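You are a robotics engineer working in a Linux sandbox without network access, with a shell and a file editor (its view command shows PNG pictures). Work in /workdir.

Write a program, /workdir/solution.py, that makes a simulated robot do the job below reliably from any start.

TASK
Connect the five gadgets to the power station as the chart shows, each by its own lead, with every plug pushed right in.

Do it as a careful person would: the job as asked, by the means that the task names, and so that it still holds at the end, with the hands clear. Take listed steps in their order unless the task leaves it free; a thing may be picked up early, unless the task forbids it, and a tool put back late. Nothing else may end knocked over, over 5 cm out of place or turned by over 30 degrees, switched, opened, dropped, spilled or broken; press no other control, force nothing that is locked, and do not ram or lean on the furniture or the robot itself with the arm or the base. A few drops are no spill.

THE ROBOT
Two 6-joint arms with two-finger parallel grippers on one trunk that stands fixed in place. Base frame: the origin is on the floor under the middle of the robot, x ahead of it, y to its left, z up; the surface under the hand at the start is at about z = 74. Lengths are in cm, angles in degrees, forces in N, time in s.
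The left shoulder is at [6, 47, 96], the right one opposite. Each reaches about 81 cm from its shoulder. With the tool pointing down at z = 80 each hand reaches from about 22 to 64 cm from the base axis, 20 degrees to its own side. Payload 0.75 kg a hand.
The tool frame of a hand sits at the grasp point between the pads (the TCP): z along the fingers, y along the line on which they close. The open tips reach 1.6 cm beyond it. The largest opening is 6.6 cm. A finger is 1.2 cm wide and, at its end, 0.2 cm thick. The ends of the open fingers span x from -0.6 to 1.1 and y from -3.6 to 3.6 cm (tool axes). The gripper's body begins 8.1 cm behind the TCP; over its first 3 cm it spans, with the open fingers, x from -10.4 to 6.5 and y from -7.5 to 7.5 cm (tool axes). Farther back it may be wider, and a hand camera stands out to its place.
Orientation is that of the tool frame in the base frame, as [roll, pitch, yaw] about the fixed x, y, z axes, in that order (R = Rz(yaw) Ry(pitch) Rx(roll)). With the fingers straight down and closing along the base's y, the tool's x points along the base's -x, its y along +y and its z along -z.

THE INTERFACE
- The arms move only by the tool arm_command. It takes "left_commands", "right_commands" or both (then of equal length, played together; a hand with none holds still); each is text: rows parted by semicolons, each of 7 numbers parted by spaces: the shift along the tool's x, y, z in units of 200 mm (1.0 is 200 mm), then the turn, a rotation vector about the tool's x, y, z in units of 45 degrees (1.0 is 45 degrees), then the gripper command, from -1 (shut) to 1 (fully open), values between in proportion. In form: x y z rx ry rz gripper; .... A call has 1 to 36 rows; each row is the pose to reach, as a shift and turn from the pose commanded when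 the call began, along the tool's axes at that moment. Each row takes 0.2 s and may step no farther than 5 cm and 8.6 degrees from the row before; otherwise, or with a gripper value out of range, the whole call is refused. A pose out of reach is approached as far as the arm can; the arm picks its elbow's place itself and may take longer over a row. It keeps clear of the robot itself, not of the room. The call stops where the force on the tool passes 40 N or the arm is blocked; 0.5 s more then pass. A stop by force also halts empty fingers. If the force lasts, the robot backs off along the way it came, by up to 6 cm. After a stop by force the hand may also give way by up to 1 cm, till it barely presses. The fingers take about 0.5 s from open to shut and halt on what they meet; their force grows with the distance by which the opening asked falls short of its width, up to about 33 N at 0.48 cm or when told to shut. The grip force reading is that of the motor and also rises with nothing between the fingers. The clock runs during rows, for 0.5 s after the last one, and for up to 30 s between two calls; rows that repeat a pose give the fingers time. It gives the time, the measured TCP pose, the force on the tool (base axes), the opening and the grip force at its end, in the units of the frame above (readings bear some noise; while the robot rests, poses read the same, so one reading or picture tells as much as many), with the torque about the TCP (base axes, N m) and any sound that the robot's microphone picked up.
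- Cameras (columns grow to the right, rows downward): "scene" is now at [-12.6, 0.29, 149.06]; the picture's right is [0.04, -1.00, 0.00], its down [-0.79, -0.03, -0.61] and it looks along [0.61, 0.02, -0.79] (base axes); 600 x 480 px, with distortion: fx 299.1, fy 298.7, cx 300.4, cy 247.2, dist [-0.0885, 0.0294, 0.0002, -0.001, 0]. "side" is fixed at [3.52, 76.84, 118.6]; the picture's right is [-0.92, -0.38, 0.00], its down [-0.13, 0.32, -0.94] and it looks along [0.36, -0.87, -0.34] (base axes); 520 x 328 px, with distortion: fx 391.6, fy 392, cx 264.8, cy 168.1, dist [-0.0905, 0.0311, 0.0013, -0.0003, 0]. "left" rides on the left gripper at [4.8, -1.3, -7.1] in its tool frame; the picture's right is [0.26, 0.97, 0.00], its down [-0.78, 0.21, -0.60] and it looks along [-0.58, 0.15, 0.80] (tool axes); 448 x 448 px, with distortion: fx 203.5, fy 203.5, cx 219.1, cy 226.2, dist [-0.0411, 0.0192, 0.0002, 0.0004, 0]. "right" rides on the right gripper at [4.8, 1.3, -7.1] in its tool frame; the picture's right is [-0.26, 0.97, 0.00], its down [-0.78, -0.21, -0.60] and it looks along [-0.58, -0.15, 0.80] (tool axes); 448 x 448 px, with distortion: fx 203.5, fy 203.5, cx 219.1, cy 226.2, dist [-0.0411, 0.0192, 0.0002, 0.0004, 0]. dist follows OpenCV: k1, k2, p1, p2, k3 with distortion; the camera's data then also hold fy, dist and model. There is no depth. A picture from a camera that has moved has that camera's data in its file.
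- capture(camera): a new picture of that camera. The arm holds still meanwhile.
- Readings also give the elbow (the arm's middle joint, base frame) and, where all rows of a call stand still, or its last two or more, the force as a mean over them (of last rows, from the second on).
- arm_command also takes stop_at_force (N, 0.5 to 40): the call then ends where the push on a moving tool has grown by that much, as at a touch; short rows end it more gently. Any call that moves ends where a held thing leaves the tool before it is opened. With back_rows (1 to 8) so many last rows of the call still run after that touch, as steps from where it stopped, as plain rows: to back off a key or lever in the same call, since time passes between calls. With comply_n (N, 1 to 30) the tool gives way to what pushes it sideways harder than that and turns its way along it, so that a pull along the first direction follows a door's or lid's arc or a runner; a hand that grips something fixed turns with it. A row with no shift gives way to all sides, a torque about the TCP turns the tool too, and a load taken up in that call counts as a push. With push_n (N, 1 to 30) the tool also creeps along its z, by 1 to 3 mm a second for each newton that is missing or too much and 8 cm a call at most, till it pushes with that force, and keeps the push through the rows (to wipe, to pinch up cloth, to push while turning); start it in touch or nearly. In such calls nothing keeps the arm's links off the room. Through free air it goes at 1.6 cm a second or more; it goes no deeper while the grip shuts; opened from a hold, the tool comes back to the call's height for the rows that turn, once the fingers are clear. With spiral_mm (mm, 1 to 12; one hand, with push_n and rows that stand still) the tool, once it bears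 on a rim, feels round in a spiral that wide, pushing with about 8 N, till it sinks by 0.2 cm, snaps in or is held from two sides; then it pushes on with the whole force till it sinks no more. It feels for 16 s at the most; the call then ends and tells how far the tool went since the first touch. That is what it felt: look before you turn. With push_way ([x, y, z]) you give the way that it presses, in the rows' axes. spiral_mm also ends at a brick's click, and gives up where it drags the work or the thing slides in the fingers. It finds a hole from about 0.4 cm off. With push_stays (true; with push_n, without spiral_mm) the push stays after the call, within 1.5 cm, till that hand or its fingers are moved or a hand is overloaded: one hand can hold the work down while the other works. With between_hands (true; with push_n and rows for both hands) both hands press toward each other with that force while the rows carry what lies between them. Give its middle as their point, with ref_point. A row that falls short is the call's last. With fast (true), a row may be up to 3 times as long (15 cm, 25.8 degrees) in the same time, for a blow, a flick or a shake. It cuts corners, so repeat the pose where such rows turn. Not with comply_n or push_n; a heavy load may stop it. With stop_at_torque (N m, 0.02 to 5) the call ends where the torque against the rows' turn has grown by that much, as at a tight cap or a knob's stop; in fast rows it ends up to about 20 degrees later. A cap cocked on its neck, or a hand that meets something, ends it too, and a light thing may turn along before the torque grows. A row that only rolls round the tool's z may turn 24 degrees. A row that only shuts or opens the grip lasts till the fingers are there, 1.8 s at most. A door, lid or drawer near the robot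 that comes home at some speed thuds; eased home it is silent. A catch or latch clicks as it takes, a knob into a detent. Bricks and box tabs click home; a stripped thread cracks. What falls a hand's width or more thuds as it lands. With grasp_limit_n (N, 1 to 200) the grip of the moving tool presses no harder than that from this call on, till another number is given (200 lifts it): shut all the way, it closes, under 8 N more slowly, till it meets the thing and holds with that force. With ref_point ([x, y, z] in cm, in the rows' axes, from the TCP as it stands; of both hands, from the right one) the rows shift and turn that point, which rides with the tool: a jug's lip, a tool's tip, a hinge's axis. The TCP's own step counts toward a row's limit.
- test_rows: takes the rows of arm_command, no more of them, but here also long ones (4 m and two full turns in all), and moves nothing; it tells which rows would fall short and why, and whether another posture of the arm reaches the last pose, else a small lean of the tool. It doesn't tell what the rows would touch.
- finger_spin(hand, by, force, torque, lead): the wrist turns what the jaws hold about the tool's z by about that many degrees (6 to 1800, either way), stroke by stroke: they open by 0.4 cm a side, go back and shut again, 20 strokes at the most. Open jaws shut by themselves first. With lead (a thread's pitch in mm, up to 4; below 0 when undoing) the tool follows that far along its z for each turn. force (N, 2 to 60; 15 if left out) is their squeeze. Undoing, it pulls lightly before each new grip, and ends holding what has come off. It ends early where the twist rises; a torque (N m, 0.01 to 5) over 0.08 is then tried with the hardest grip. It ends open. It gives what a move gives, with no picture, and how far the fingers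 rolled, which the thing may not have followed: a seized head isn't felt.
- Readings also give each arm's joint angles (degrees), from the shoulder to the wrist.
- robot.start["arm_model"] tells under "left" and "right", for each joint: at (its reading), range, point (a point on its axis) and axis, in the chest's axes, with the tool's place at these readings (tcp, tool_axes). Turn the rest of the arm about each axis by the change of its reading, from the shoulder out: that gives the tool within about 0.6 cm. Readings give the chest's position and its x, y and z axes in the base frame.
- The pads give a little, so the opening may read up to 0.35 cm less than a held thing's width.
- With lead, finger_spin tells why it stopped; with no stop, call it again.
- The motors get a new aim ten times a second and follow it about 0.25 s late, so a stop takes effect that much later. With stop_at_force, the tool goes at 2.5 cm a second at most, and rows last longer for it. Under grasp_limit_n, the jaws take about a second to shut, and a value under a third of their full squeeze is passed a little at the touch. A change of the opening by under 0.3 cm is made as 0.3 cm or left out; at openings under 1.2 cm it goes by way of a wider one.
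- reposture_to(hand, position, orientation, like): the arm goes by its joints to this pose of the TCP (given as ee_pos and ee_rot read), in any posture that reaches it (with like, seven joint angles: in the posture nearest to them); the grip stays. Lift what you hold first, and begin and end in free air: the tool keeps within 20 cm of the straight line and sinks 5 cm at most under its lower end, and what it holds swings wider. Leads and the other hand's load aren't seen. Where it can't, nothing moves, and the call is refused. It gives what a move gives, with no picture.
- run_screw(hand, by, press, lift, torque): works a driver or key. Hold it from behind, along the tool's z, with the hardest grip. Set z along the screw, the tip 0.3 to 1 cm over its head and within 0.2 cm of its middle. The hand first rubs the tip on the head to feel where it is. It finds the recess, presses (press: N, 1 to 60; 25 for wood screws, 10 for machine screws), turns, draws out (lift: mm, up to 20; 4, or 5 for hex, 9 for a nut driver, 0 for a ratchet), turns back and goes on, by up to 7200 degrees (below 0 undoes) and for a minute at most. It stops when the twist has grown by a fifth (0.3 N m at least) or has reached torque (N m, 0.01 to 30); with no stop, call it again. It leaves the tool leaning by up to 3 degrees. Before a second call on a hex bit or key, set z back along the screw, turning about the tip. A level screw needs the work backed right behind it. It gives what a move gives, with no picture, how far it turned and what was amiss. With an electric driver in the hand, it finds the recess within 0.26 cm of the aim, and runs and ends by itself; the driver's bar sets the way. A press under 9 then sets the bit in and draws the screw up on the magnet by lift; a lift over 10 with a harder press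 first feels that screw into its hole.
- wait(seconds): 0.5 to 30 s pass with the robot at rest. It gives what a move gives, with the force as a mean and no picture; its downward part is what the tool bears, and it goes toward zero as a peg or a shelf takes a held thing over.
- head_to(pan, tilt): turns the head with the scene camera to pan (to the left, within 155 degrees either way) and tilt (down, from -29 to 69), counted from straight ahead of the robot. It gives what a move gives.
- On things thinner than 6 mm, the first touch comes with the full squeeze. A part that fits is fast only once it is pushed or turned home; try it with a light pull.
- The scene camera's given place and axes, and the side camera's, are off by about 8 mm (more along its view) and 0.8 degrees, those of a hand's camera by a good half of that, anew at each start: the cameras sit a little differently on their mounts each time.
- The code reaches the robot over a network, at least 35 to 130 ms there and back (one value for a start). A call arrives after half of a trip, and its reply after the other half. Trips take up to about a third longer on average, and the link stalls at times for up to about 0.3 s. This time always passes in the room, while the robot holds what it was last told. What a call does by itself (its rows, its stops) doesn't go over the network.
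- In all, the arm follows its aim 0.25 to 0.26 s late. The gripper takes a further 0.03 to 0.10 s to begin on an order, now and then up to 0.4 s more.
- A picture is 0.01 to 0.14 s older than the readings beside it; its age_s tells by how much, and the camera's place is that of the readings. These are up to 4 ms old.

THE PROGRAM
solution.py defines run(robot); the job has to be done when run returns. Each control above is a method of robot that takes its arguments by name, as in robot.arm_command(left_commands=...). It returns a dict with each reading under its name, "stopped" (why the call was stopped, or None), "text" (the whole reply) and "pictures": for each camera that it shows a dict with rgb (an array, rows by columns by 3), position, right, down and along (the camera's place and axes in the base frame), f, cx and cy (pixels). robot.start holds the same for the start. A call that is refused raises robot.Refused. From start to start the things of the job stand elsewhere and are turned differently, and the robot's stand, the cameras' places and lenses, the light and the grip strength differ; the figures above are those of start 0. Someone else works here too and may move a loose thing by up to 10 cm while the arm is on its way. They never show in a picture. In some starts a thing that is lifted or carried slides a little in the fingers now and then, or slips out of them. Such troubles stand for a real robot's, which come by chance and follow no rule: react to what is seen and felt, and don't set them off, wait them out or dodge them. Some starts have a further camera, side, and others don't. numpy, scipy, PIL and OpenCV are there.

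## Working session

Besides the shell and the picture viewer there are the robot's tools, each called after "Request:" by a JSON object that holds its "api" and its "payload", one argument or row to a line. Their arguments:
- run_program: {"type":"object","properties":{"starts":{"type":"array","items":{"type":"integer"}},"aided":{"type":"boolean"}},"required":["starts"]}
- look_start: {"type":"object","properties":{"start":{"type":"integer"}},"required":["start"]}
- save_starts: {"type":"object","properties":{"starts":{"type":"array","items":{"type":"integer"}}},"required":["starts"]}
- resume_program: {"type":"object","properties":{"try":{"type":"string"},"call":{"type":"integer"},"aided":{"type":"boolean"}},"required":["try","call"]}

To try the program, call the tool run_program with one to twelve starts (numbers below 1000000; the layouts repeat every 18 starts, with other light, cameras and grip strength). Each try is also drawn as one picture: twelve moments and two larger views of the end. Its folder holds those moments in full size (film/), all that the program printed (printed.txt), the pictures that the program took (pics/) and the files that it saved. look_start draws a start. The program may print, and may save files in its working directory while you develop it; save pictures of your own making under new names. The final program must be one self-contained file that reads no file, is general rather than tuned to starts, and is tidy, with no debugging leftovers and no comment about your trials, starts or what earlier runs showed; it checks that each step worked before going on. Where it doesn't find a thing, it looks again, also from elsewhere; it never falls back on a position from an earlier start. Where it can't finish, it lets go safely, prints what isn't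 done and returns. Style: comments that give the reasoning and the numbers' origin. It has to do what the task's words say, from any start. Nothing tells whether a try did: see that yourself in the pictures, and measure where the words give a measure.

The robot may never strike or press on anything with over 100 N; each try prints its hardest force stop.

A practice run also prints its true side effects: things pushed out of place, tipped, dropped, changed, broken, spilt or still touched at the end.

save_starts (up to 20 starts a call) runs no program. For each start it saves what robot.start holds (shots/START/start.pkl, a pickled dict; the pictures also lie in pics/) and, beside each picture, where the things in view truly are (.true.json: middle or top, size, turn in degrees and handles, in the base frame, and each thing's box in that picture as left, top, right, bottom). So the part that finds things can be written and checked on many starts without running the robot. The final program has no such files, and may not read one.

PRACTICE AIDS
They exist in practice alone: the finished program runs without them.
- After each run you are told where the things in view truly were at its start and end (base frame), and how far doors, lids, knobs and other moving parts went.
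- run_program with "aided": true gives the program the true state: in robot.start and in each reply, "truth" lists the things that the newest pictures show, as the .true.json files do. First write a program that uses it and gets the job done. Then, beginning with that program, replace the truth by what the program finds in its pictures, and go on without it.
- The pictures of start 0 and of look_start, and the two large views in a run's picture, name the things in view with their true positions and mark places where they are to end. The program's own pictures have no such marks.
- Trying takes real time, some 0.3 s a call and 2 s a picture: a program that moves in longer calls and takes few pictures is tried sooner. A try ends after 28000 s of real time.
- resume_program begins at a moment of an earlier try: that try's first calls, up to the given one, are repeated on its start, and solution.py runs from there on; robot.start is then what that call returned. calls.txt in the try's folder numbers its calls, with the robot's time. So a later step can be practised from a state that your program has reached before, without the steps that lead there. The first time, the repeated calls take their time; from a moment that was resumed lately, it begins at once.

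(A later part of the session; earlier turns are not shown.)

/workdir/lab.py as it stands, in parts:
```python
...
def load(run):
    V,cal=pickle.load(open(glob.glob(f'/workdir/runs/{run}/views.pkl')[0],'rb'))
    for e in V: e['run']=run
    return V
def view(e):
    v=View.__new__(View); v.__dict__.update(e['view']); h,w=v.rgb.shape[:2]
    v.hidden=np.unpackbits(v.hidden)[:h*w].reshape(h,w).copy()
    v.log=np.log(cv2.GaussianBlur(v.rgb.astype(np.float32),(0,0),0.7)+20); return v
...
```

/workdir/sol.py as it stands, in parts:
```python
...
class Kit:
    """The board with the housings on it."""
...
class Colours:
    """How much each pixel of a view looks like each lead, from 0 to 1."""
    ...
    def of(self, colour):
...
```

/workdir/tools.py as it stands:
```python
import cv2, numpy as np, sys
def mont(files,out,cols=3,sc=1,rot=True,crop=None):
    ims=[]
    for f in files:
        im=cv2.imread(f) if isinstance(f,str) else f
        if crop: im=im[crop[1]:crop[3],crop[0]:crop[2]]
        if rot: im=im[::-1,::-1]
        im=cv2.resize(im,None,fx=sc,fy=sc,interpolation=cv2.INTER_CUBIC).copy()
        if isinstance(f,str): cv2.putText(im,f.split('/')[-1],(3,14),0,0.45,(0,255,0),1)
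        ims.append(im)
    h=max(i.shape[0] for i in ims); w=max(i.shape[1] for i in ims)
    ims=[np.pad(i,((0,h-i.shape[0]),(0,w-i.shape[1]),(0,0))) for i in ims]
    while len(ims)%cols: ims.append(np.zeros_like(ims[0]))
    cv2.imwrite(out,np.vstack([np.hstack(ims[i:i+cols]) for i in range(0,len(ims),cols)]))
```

View /workdir/tmp/b.png

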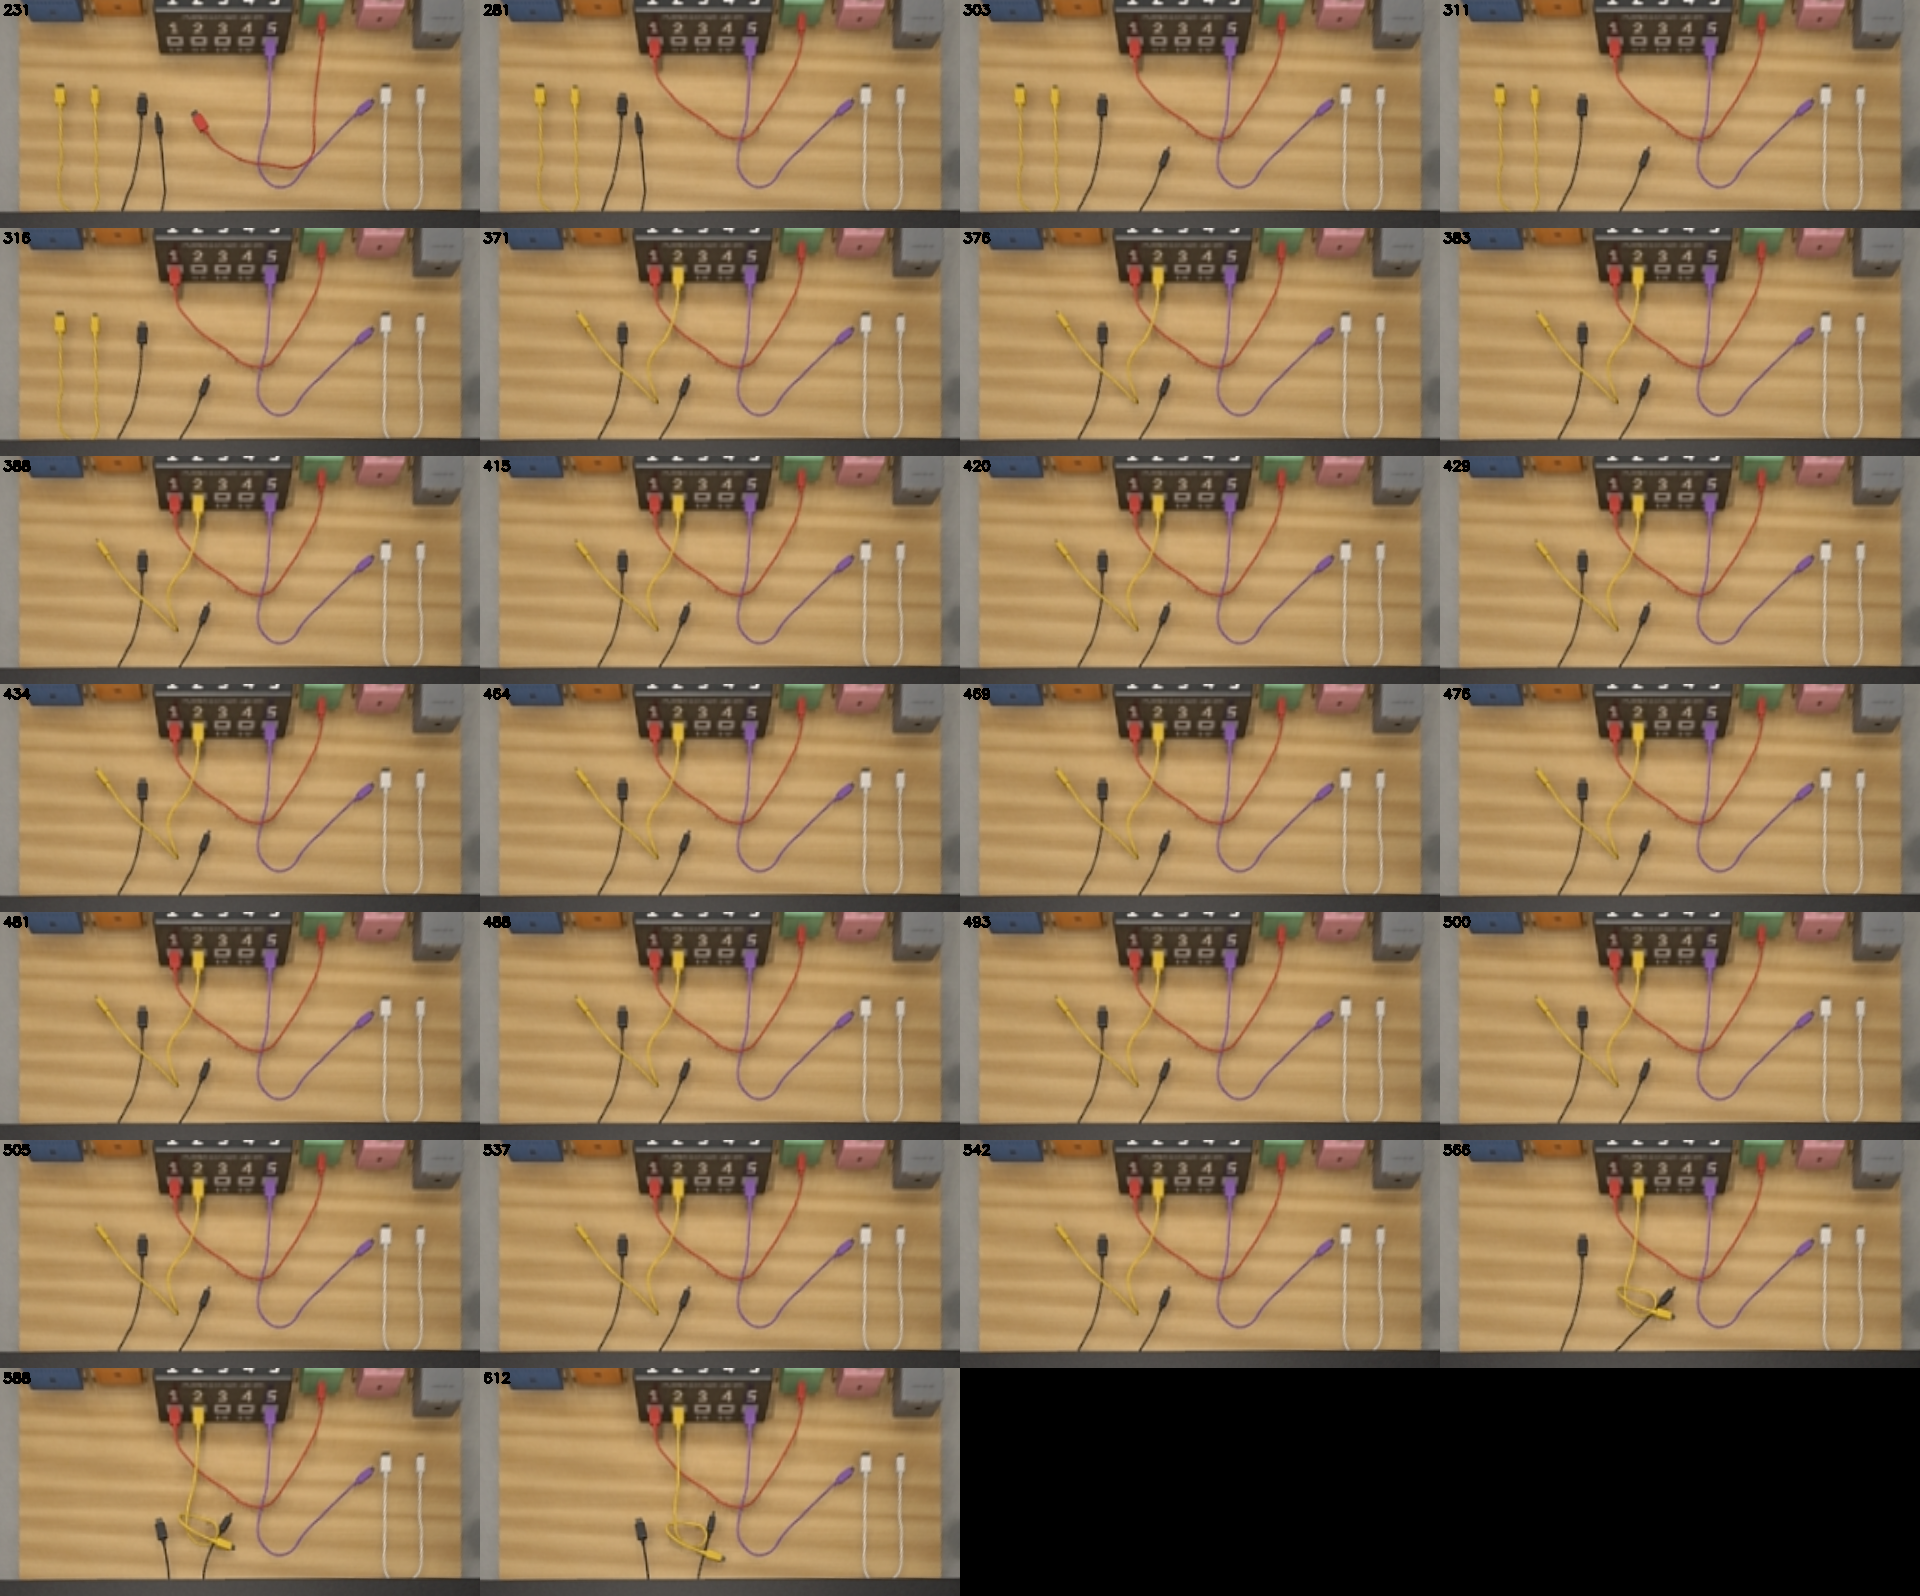

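```bash
cd /workdir; awk -F'[][]' '$2>=296 && $2<=461' runs/047_start10809/log.txt | grep -E "patch|spot|survey|carry|direct|Setback" | cut -c1-190 | head -48; cat > tmp/full.py <<'EOF'
from lab import *
run=sys.argv[1]; ns=[int(a) for a in sys.argv[2:]]
ims=[]
for e in load(run):
    if e['n'] in ns and e['tag'] in('spot','low'):
        v=view(e); im=v.rgb[...,::-1].copy(); cv2.putText(im,str(e['n']),(3,14),0,0.5,(0,0,255),2); ims.append(im)
        c=Colours(v,Kit()); m=(255*c.of(e['plug'].split()[0])).astype(np.uint8); ims.append(cv2.cvtColor(m,cv2.COLOR_GRAY2BGR))
mont(ims,'tmp/b.png',4,1,rot=False)
EOF
./py tmp/full.py 047_start10809 305 307 313
```

```text
[303] survey yew 1,30 178 | yef 1,24 178 | blw -1,16 -2 | blb -10,6 0 | whw 1,-24 -1 | whf 1,-30 -2 | puf -2,-20 0
[305] patch [('barrel', 0.88), ('wide', 0.55), ('wide', 0.5)] [-9.5   5.95  0.57] -20.82
[305] spot
[305] carry black small plug right 15 [ 2.  -0.5  0.   0. ] room 2.97 cost 1.84 
[308] patch [('wide', 0.81), ('wide', 0.56), ('barrel', 0.55)] [-9.73  6.02  0.84] -20.01
[308] spot
[308] Setback the black small plug no longer lies as it did
[311] survey yew 1,30 178 | yef 1,24 178 | blw -10,6 -20 | blb -1,16 -5 | whw 1,-24 -1 | whf 1,-30 -2 | puf -2,-20 0
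[313] patch [('wide', 0.98), ('barrel', 0.67), ('wide', 0.54)] [-0.79 16.3   0.39] -2.58
[313] spot
[316] survey yew 1,30 178 | yef 1,24 178 | blw -10,6 -20 | blb -1,16 -5 | whw 1,-24 -1 | whf 1,-30 -2 | puf -2,-20 0
[318] patch [('barrel', 0.86), ('wide', 0.7), ('wide', 0.56)] [-9.48  5.94  0.57] -20.4
[318] spot
[320] patch [('flat', 0.9), ('wide', 0.69), ('wide', 0.62), ('flat', 0.62)] [ 0.88 24.03  0.38] -0.39
[320] patch [('wide', 0.86), ('flat', 0.63), ('flat', 0.44), ('wide', 0.43)] [ 0.84 29.9   0.45] -0.46
[320] spot
[320] direct yellow wide plug left 18 0.82
[329] patch [('wide', 0.86), ('flat', 0.59), ('flat', 0.35), ('wide', 0.34)] [ 0.86 29.95  0.44] 0.66
[329] spot
[371] survey yef 1,24 -0 | blw -10,6 -20 | blb -1,16 -4 | whw 1,-24 -1 | whf 1,-30 -2 | puf -2,-20 0
[373] patch [('wide', 0.97), ('barrel', 0.64), ('wide', 0.53)] [-0.82 16.28  0.39] -1.47
[373] spot
[376] survey yef 1,24 -0 | blw -10,6 -23 | blb -1,16 -4 | whw 1,-24 -1 | whf 1,-30 -2 | puf -2,-20 0
[378] patch [('barrel', 0.87), ('wide', 0.72), ('wide', 0.57)] [-9.5   5.98  0.57] -19.73
[378] spot
[380] Setback the right arm was stopped on its way
[383] survey yef 1,24 -0 | blw -10,6 -23 | blb -1,16 -4 | whw 1,-24 -1 | whf 1,-30 -2 | puf -2,-20 0
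[385] patch [('wide', 0.97), ('barrel', 0.67), ('wide', 0.54)] [-0.87 16.28  0.39] -1.2
[385] spot
[388] survey yef 1,24 -0 | blw -10,6 -22 | blb -1,16 -4 | whw 1,-24 -1 | whf 1,-30 -2 | puf -2,-20 0
[390] patch [('barrel', 0.87), ('wide', 0.72), ('wide', 0.54)] [-9.51  5.96  0.58] -19.76
[390] spot
[392] patch [('flat', 0.79), ('flat', 0.58)] [ 1.23 22.67  0.66] 34.32
[392] spot
[392] direct yellow small plug left 15 0.0
[401] patch [('flat', 0.81), ('flat', 0.56)] [ 1.22 22.77  0.65] 33.82
[401] spot
[412] Setback the yellow small plug lay on edge
[415] survey yef 1,23 35 | blw -10,6 -22 | blb -1,16 -4 | whw 1,-24 -1 | whf 1,-30 -2 | puf -2,-20 0
[417] patch [('wide', 0.98), ('barrel', 0.65), ('wide', 0.55)] [-0.8  16.31  0.38] -1.05
[417] spot
[420] survey yef 1,23 35 | blw -10,6 -21 | blb -1,16 -4 | whw 1,-24 -1 | whf 1,-30 -2 | puf -2,-20 0
[422] patch [('barrel', 0.87), ('wide', 0.74), ('wide', 0.53)] [-9.52  5.99  0.58] -21.66
[422] spot
[425] patch [('barrel', 0.15), ('wide', 0.11), ('wide', 0.1)] [-20.43 -39.77   0.6 ] 91.68
[425] spot
[426] Setback the right arm was stopped on its way
[429] survey yef 1,23 35 | blw -10,6 -23 | blb -1,16 -4 | whw 1,-24 -1 | whf 1,-30 -2 | puf -2,-20 0
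```

View /workdir/tmp/b.png

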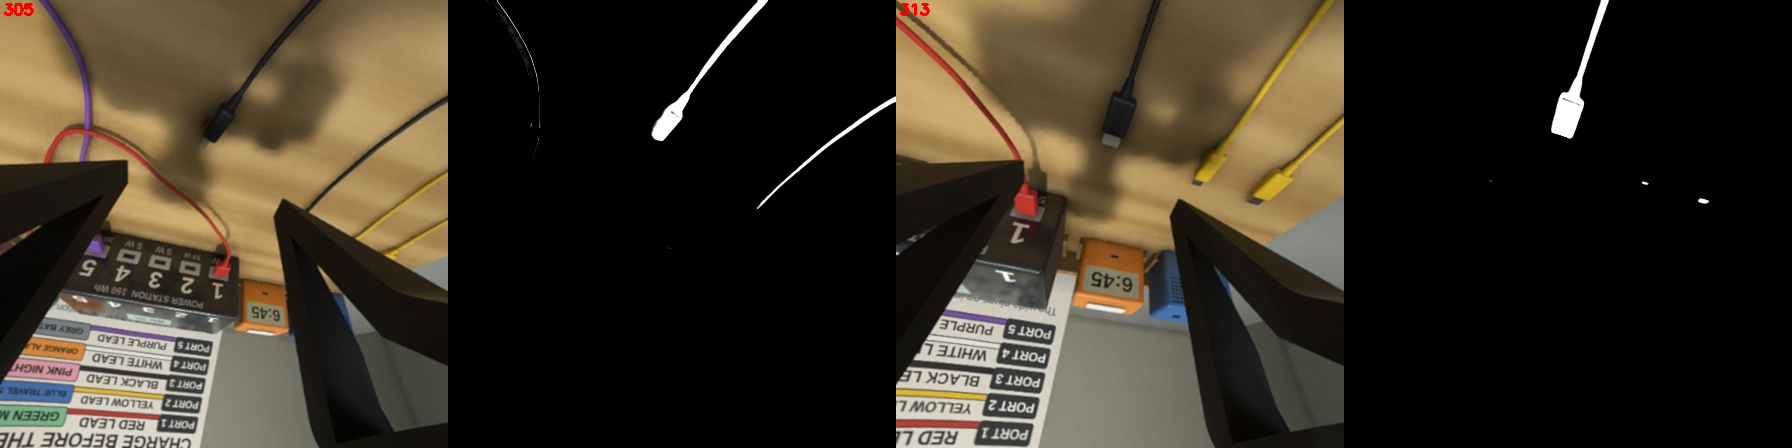

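```bash
cd /workdir && wc -l src/*.py && cat src/g_job.py src/h_find.py
```

```text
   100 src/a_geom.py
   217 src/b_things.py
   140 src/c_view.py
   287 src/d_arm.py
   193 src/e_plugs.py
    54 src/f2_chart.py
   187 src/f_plug.py
   180 src/g_job.py
    72 src/h_find.py
   173 src/i_grip.py
   196 src/j_insert.py
   179 src/k_plan.py
    17 src/l_run.py
  1995 total

# ------------------------------------------------------------------- the job

HEAD_POSES = ((0, 50), (-12, 42), (12, 46))     # pan and tilt; the others are for a second look
MOST_STEPS, MOST_SETBACKS = 80, 12              # ten plugs, some of them carried first, and retries
GRIP_BEHIND = 0.25          # fingertips behind the body's middle leave its front in view


class Grasp:
    """A way to take a plug: the arm, its tilt, and whether it comes from the nose's end."""

    def __init__(self, arm, tilt, backwards=False):
        self.arm, self.tilt, self.backwards = arm, tilt, backwards

    def pose(self, place, height=0.0, along=-GRIP_BEHIND):
        """The tool's pose with its fingertips on either side of a plug at place, and so high."""
        axes = hand_axes(self.tilt, heading(place) + 180 * self.backwards)
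        x, y, _ = apply(level(place), along * X) - axes @ FINGERTIP
        return pose(axes, (x, y, height - np.min(TOES @ axes[2])))


def footing(place, height=0.0):
    """The fingertips' x, y, z and yaw at a plug that lies at place."""
    return np.array([*place[:2, 3], height, heading(place)])


def hand_turn(plug, backwards):
    """What a grasp adds to the plug's footings. It is the same at both ends of a carry, or the
    hand would turn the plug the long way round and curl its cord."""
    return np.array([0, 0, 0, -180 * backwards * np.sign(winding(plug))])


class Job:
    def __init__(self, robot):
        self.robot, self.kit = robot, Kit()
        self.board = None       # the board's pose in the base frame
        self.drift = spread(0, 0)       # how far it may have slid since it was last seen
        self.head_error = None
        self.arms = [Arm(self, 'left'), Arm(self, 'right')]
        self.plugs = []
        self.room = None        # see room_map
        self.snaps = self.pops = 0      # a plug snaps as it goes home, and pops as it leaves

    def other(self, arm):
        return self.arms[arm is self.arms[0]]

    def call(self, control, **arguments):
        reply = getattr(self.robot, control)(**arguments)
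        heard = ' '.join(row for row in reply['text'].splitlines() if row.startswith('heard'))
        self.snaps += heard.count('snap')
        self.pops += heard.count('pop')
        return reply

    def picture(self, camera):
        return View(self.call('capture', camera=camera)['pictures'][camera])

    def note(self, *a, **k): pass  #D

    # -- finding the board and calibrating the arms on it

    def overview(self, head_poses=HEAD_POSES):
        """A picture from the head, with its camera placed by the board's edges."""
        for arm in self.arms:
            arm.park()
        height = TABLE_Z + BOARD_THICKNESS
        for pan, tilt in head_poses:
            self.call('head_to', pan=pan, tilt=tilt)
            view = self.picture('scene')
            found = None
            if self.board is not None:
                found = view.search(self.kit.edges, self.head_error @ self.board,
                                    spread(0.5, 0.4), 500, 1, (4, 3, 2))
            if found is None or found.share < 0.5:
                # The board may lie anywhere between the hands' reaches of 22 and 64 cm.
                found = view.search(self.kit.edges, at(41, 0, height),
                                    spread((7, 8, 0.6), (0.7, 0.7, 6)), 40000, 6)
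            self.note('overview', found.agreeing, found.visible)
            if found.share > 0.4:
                break
        else:
            raise Setback('the board with the station is not to be seen')
        view.camera = inv(found.pose) @ view.given
        seen = level(found.pose if self.board is None else inv(self.head_error) @ found.pose, height)
        if self.board is None:
            self.board, self.head_error = seen, found.pose @ inv(seen)
        elif norm(step_to(self.board, seen) * (1, 1, 0, 0, 0, 30)) > 0.7:
            self.note('board moved', step_to(self.board, seen))
            self.board, self.drift = seen, spread((0.3, 0.3, 0), (0, 0, 0.5))
        for housing in self.kit.housings:
            self.follow(view, housing)
        return view

    def follow(self, view, housing):
        """Finds a housing anew if it has left its place, as it does when its lead is pulled."""
        there = view.fit(housing.edges, housing.pose, spread((0.15, 0.15, 0.05), 0.3))
        self.note('housing', housing.name, there.agreeing, there.visible)
        if there.share >= 0.75:
            return
        near = spread((3, 1.5, 0.05), (0.3, 0.3, 8))
        guesses = [housing.pose]
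        if there.share < 0.3:       # it is right out of its cradle, and may have swung round
            guesses += [housing.pose @ pose(about(Z, yaw), (x, y, 0)) for x, y, yaw in
                        itertools.product((-4, -10), range(-9, 10, 3), range(-60, 61, 20))]
        found = max((view.search(housing.edges, T, near, keep=2) for T in guesses),
                    key=lambda f: f.share)
        # From here a pixel is 0.3 cm; shifts under 1 cm are left to the hands' cameras.
        far = norm(step_to(housing.pose, found.pose) * (1, 1, 0, 0, 0, 8)) > 1
        if far and found.share > max(there.share + 0.2, 0.6):
            housing.pose = level(found.pose)
            self.note('housing moved', housing.name, housing.pose[:2, 3], heading(housing.pose))

    def measure_camera(self, view, shift, degrees, far_off=True):
        """Finds a hand camera's pose from the board; the errors turn about the wrist."""
        cov = spread(shift, degrees, lever=-apply(view.tool, WRIST))
        found = (view.search if far_off else view.fit)(self.kit.edges, np.eye(4), cov)
        view.measured = inv(found.pose) @ view.camera
        return found

    def calibrate(self, arm):
        """The readings are 2 to 6 degrees off, and a socket allows 0.1 cm; the camera, which
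        sees both the fingers and the housings, closes that gap."""
        self.other(arm).park()
        for x, y in ((-9, 22), (-4, 16), (-12, 28)):
            arm.move(pose(hand_axes(0), (x, y * arm.sign, 11)), opening=FULL_OPENING, pace=4)
            pair = [arm.look()]
            arm.set_opening(4.3)
            if arm.fit_mount(pair + [arm.look()]):
                break
        else:
            raise Setback(f'the {arm.side} camera does not show its fingers clearly')
        views, good = [], []
        # x, y, z, tilt and yaw: high up at first, then spread over where the hand will work.
        for x, y, z, tilt, yaw in ((-5, 22, 14, 12, 0), (-4, 10, 11, 22, -8), (-2, 3, 7, 30, 0),
                                   (-8, 14, 7, 25, 25), (2, 19, 5.5, 15, 0), (1, 29, 6, 20, -12),
                                   (-6, 26, 9, 28, -30), (-1, 9, 6, 16, 0), (-4, -6, 6, 15, 0),
                                   (-2, -15, 7, 25, 0)):
            target = pose(hand_axes(tilt, yaw * arm.sign), (x, y * arm.sign, z))
            arm.move(arm.within_reach(target), opening=FULL_OPENING)
            view = arm.look()
            views.append(view)
            found = self.measure_camera(view, *((0.4, 1.2) if len(good) > 1 else (0.8, 3.0)))
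            if found.share > 0.4 and found.agreeing > 50:
                good.append(view)
                arm.fit_errors(good)
        good = []
        for view in views:      # once more, now that the guesses are close
            arm.place_view(view)
            if self.measure_camera(view, 0.2, 0.6, far_off=False).share > 0.4:
                good.append(view)
        if len(good) < 4 or np.sum(arm.fit_errors(good) < 5) < 4:
            raise Setback(f'the {arm.side} arm could not be calibrated')
        for view in good:
            arm.place_view(view)
            view.camera = view.measured
        return good

    def look(self, arm):
        """A hand picture, used first to follow the board, which creeps under hard pushes."""
        view = arm.look()
        self.hide_plugged(view)
        self.drift = self.drift + spread((0.02, 0.02, 0), (0, 0, 0.02))
        cov = self.drift + spread(0.06, 0.25, lever=-view.camera[:3, 3])
        if self.drift[0, 0] > 0.15 ** 2:
            found = view.search(self.kit.edges, np.eye(4), cov, 1000, 2, (5, 3, 2))
        else:
            found = view.fit(self.kit.edges, np.eye(4), cov)
        self.note('board', found.agreeing, found.visible, step_to(np.eye(4), found.pose) * (1, 1, 1, 57, 57, 57))
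        if found.agreeing > 40 and found.share > 0.35:
            gain = self.drift @ np.linalg.inv(cov)
            step = gain @ step_to(np.eye(4), found.pose)
            self.board = self.board @ moved(np.eye(4), step * (1, 1, 0, 0, 0, 1))
            self.drift = self.drift - gain @ (cov - found.cov) @ gain.T
        arm.place_view(view)
        return view

    def hide_plugged(self, view):
        for plug in self.plugs:
            if plug.state != 'loose':
                plug.hide_in(view, plug.home, 3)


    # -- finding plugs

    def survey(self):
        """Rough places of the loose plugs from the head. Returns all likely ones by colour."""
        view = self.overview()
        to_camera = inv(view.camera)
        trunk = box_corners(np.array([TRUNK_SHADOW - 10, 0, self.board[2, 3]]), (20, 100, 0))
        view.hide(apply(to_camera @ inv(self.board), trunk), 0)
        for arm in self.arms:
            view.hide(apply(to_camera @ arm.tool(), np.vstack([PALM, box_corners(Z, (2, 8, 2))])), 4)
        self.room = room_map(view, self.kit)
        self.hide_plugged(view)
        colours, places = Colours(view, self.kit), {}
        for colour in LEADS:
            loose = [p for p in self.plugs if p.colour == colour and p.state == 'loose']
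            if not loose:
                continue
            patches = spot_plugs(colours, colour, [p.kind for p in loose], (-5, 0), 45)
            places[colour] = [p[0].pose[:2, 3] for p in patches if p[0].score > 0.35]
            for plug, sighting in match(loose, patches, 0.45, 0.3):
                if plug.pose is None or norm((sighting.pose - plug.pose)[:2, 3]) > 1.5:
                    plug.pose = sighting.pose
        self.note('survey', view=view)
        return places

    def look_at(self, place):
        """Holds the fingertips of the arm that reaches best 7 cm over a place, and looks."""
        over = at(min(place[0], 2), place[1], 0)

        def trouble(choice):
            arm, target = choice
            return max(norm(arm.to_shoulder(apply(target, WRIST))), LONGEST_REACH - 3) + arm.parked / 2

        arm, target = min(((arm, Grasp(arm, tilt).pose(over, 7, 0)) for tilt in (15, 25)
                           for arm in self.arms), key=trouble)
        self.travel(arm, arm.within_reach(target), opening=FULL_OPENING)
        return self.look(arm)

    def spot(self, view, plug, middle, half):
        """Looks for the plug around middle, noting its mate too if that shows."""
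        self.hide_plugged(view)
        colours = Colours(view, self.kit)
        ends = [p for p in (plug, plug.mate) if p.state == 'loose']
        patches = spot_plugs(colours, plug.colour, [p.kind for p in ends], middle, half)
        for patch in patches: self.note('patch', [(s.kind, round(float(s.score), 2)) for s in patch], patch[0].pose[:3, 3], heading(patch[0].pose))  #D
        # A plug in the open scores 0.8 or more; one that cords hide in part scores less.
        found = dict(match(ends, patches, max(0.6 - 0.07 * plug.setbacks, 0.45), 0.15))
        for end, sighting in found.items():
            if end is plug or sighting.score > 0.7:
                end.pose = sighting.pose
        self.note('spot', view=view, plug=plug)
        return colours if plug in found else None

    def find(self, plug):
        """Looks where the plug was, then where the head sees its colour, then everywhere."""
        def places():
            if plug.pose is not None:
                yield plug.pose[:2, 3]
            yield from self.survey()[plug.colour]
            yield from itertools.product((0, -11), (30, 15, 0, -15, -30))

        looked = []
        for place in places():
            while all(norm(np.subtract(place, p)) > 3 for p in looked):
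                looked.append(place)
                if self.spot(self.look_at(place), plug, place, 10):
                    if norm(plug.pose[:2, 3] - place) <= 3:
                        return
                    place = plug.pose[:2, 3]    # from aside, a raised cord can pass for a plug
        plug.pose = None
        raise Setback(f'the {plug.name} is not to be seen')
```

```bash
cd /workdir && cat src/k_plan.py src/l_run.py
```

```text
    # -- choosing arms, places and the order

    def strain_at(self, arm, plug, backwards=False):
        """The arm's strain at the lying plug with each of TILTS. Each time that it has tried
        there in vain counts too, so that another arm or another place gets its turn."""
        clear = [self.kit.clear_of(Grasp(arm, tilt, backwards).pose(plug.pose), 3) for tilt in TILTS]
        there = np.r_[plug.pose[:2, 3], 0, winding(plug)] + hand_turn(plug, backwards)
        in_vain = sum(side == arm.side and norm(place - there[:2]) < 3 for side, place in plug.tried)
        return np.where(clear, arm.strain(there) + 2 * in_vain ** 2, np.inf)

    def strain_inserting(self, arm, plug):
        """The same at its socket. Under 12 degrees, the hand's body would near the housings."""
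        height = plug.home[2, 3] - plug.height / 2
        return np.where(TILTS < 12, np.inf, arm.strain(footing(plug.home, height)))

    def easiest(self, strains):
        side, tilt = np.unravel_index(np.argmin(strains), np.shape(strains))
        return Grasp(self.arms[side], TILTS[tilt])

    def carry(self, plug, wished_y=None, earlier=()):
        """Lays the plug on a free place: the nearest out of the way of the earlier leads if any
        are given, else one near wished_y from which an arm can take it to its socket."""
        places = np.array(list(itertools.product(np.arange(-15, 3.1), np.arange(-32, 32.1, 0.5),
                                                 [0], range(-75, 76, 15))), float)
        ahead = np.c_[np.cos(np.radians(places[:, 3])), np.sin(np.radians(places[:, 3]))]
        spines = places[:, None, :2] + SPINE[:, None] * ahead[:, None]
        room = self.room(spines).min(1)
        for lead in earlier:
            # Between the strands of a cord that is yet to be drawn in, it would be swept along.
            room = np.minimum(room, outside(cord_course(lead.place, lead.mate.place), places))
            room = np.minimum(room, outside(loop(lead), spines[:, -1]) - LOOP_MARGIN)
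        way = np.linalg.norm(places[:, :2] - plug.pose[:2, 3], axis=1)
        apart = np.linalg.norm(spines[:, 0] - tail(plug.mate.place), axis=1)
        cost = np.maximum(3 - room, 0) ** 2 + np.maximum(6 - room, 0) / 3       # crowding
        cost += np.abs(places[:, 3]) / 40 + way / (5 if earlier else 40)
        cost += np.maximum(apart - EASY_SPAN + 4, 0)
        for lead in earlier:        # while its ends are on their way, its cord sweeps deeper
            cost += 2 * ramp(outside(cord_course(lead.home, lead.mate.home, np.inf), places), 4, 0)
        for other in self.plugs:    # and this one's would sweep a plug that it passes behind
            dx, dy, _ = (other.place - plug.pose)[:3, 3]
            if earlier and other.state == 'loose' and other.colour != plug.colour and dx < -3:
                cost += 5 * ((places[:, 1] - other.place[1, 3]) * dy > 0)
        # A cord in a narrow or crossed loop rolls and swings a plug that is let go, most of all
        # if its other end cannot give way. The square barrel plugs mind this less.
        if plug.mate.state == 'loose':
            cost += 3 * ramp(loop_width(plug, places), 4, 0)
        else:
            wide = 9 if plug.kind == 'barrel' else WIDE_LOOP
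            cost += 11 * ramp(loop_width(plug, places), wide + 1, wide - 4)
        for before in plug.laid:        # where it has been laid before, that did not serve
            cost += 3 * ramp(np.linalg.norm(places[:, :2] - before, axis=1), 5, 2)
        if wished_y is not None:
            cost += np.abs(places[:, 1] - wished_y) / 5
        if not earlier:
            # Even without a curl, a plug swings up to some 40 degrees away from its mate.
            swung = places * (1, 1, 1, 0.75) + (0, 0, 0, 40 * side_of(plug))
            taking = [(np.maximum(arm.strain(places, 1.0), arm.strain(swung))
                       + self.strain_inserting(arm, plug)).min(1) for arm in self.arms]
            cost += np.minimum(np.min(taking, 0), 30)
        ways = list(itertools.product(self.arms, (False, True)))
        strains = [arm.strain(places + hand_turn(plug, back)) + self.strain_at(arm, plug, back)
                   + 4 * back for arm, back in ways]
        total = cost[:, None] + np.array(strains) / 2
        way, k, tilt = np.unravel_index(np.argmin(total), total.shape)
        if not np.isfinite(total[way, k, tilt]):
            raise Setback(f'the {plug.name} is out of reach')
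        (arm, backwards), (x, y, _, yaw) = ways[way], places[k]
        self.note('carry', plug.name, arm.side, TILTS[tilt], places[k], 'room', room[k], 'cost', total[way, k, tilt], 'back' * backwards)
        self.pick(Grasp(arm, TILTS[tilt], backwards), plug)
        self.put_down(arm, pose(about(Z, yaw), (x, y, 0)))
        plug.laid.append((x, y))
        plug.set_aside += bool(earlier)
        plug.wound_up = False

    def connect(self, plug):
        """Plugs it in, or lays it where the arm that reaches its socket better can take it."""
        inserting = np.array([self.strain_inserting(arm, plug) for arm in self.arms])
        total = inserting + [self.strain_at(arm, plug) for arm in self.arms]
        if plug.wound_up or total.min() > inserting.min() + 2.5 + 3 * plug.carried:
            plug.carried += 1
            return self.carry(plug)
        grasp = self.easiest(total)
        self.note('direct', plug.name, grasp.arm.side, grasp.tilt, total.min())
        socket = self.feel_socket(grasp, plug)
        sits = self.pick(grasp, plug)
        if sits == 'flat':
            return self.insert(grasp.arm, socket)
        # Spreading the cord and tipping the plug take turns, in case one of them does not help.
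        plug.askew += 1
        plug.wound_up = plug.askew % 2 and loop_width(plug, footing(plug.pose)) < WIDE_LOOP
        if sits == 'on edge' and not plug.wound_up:
            self.tip_over(grasp, plug)
        else:
            self.release(grasp.arm)
        raise Setback(f'the {plug.name} lay {sits}')

    def next_step(self, waiting):
        """Chooses a plug and what to do with it."""
        order = lead_order(waiting)
        first = order[0]
        for plug in (shut_in(first, waiting) + under(loop(first), first, waiting))[:1]:
            if can_go_in_early(plug, waiting):
                return plug, self.connect
            earlier = order[:[p.colour for p in order].index(plug.colour)]
            return plug, lambda p: self.carry(p, earlier=earlier)
        ends = [p for p in (first, first.mate) if p in waiting]
        plug = min(ends, key=lambda p: (0, span(p)) if lead_on(p) > 0 else (1, lead_on(p)))
        own, mates = plug.socket[1, 3], plug.mate.socket[1, 3]
        if len(ends) == 2 and span(plug) > EASY_SPAN and (own - mates) * side_of(plug) > 0:
            # It would drag its mate along. Laid just past the mate's socket, it lets that go first.
            return plug, lambda p: self.carry(p, mates + 6 * side_of(p))
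        return plug, self.connect

    def clear_hands(self):
        """Lays back what a hand still holds, and takes both hands away."""
        for arm in self.arms:
            if arm.plug and arm.plug.state == 'loose' and arm.gap > arm.plug.height - 0.2:
                with contextlib.suppress(Setback, self.robot.Refused):
                    self.put_down(arm, arm.plug.pose)
            arm.plug = arm.held = None
            with contextlib.suppress(self.robot.Refused):
                if arm.opening == 0:
                    arm.set_opening(3, grasp_limit_n=200)
                arm.park()

    def prepare(self):
        for pan, tilt in HEAD_POSES:
            view = self.overview([(pan, tilt), *HEAD_POSES])
            chart = read_chart(view)
            self.note('chart', chart and ' '.join(a[0] + b[0] for a, b in chart), view=view)
            if chart:
                break
        else:
            raise Setback('the chart could not be read')
        for arm in self.arms:
            self.calibrate(arm)
        for port, (colour, name) in enumerate(chart, 1):
            gadget = next(g for g in self.kit.gadgets if g.name == name)
            ends = Plug(colour, self.kit.station, port), Plug(colour, gadget)
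            ends[0].mate, ends[1].mate = ends[::-1]
            self.plugs += ends

    def work(self):
        """Goes on step by step, each from a fresh look, until every plug is seen to be in."""
        for _ in range(MOST_STEPS):
            self.checkpoint()  #D
            plug = None
            try:
                if not self.plugs:
                    self.prepare()
                waiting, unchecked = ([p for p in self.plugs if p.state == state
                                       and p.setbacks < MOST_SETBACKS] for state in ('loose', 'in'))
                if not waiting and not unchecked:
                    return
                self.survey()
                if self.pops or not waiting:
                    for plug in unchecked:
                        self.inspect(plug)
                    self.pops = 0
                    continue
                for plug in waiting:
                    if plug.pose is None:
                        self.find(plug)
                for other in self.plugs:        # any cord that is moved may pull at them
                    other.state = 'loose' if other.state == 'loose' else 'in'
                found = []      # a close look may show that the head took one end for the other
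                while (step := self.next_step(waiting))[0] not in found:
                    plug = step[0]
                    self.find(plug)
                    found.append(plug)
                plug, action = step
                action(plug)
            # A ValueError comes from a fit that a useless picture has left without data.
            except (Setback, self.robot.Refused, ValueError) as setback:
                print(f'Setback: {setback}.')
                self.note('Setback', setback)
                if plug:
                    plug.setbacks += 1
                self.clear_hands()


def run(robot):
    job = Job(robot)
    job.work()
    job.clear_hands()
    if not job.plugs:
        print('Not done: no lead is plugged in.')
    remarks = {'loose': 'is not in', 'in': 'could not be checked in', 'doubtful': 'may not be right in'}
    for plug in job.plugs:
        if plug.state in remarks:
            print(f'Not done: the {plug.name} {remarks[plug.state]} the {plug.housing.name}.')
    for gadget in job.kit.gadgets:
        if norm(gadget.pose[:2, 3] - HOUSINGS[gadget.name][:2]) > 5:
            print(f'Amiss: the {gadget.name} is out of its cradle.')
    if job.plugs and all(plug.state == 'checked' for plug in job.plugs):
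        print('All five gadgets are connected.')
```

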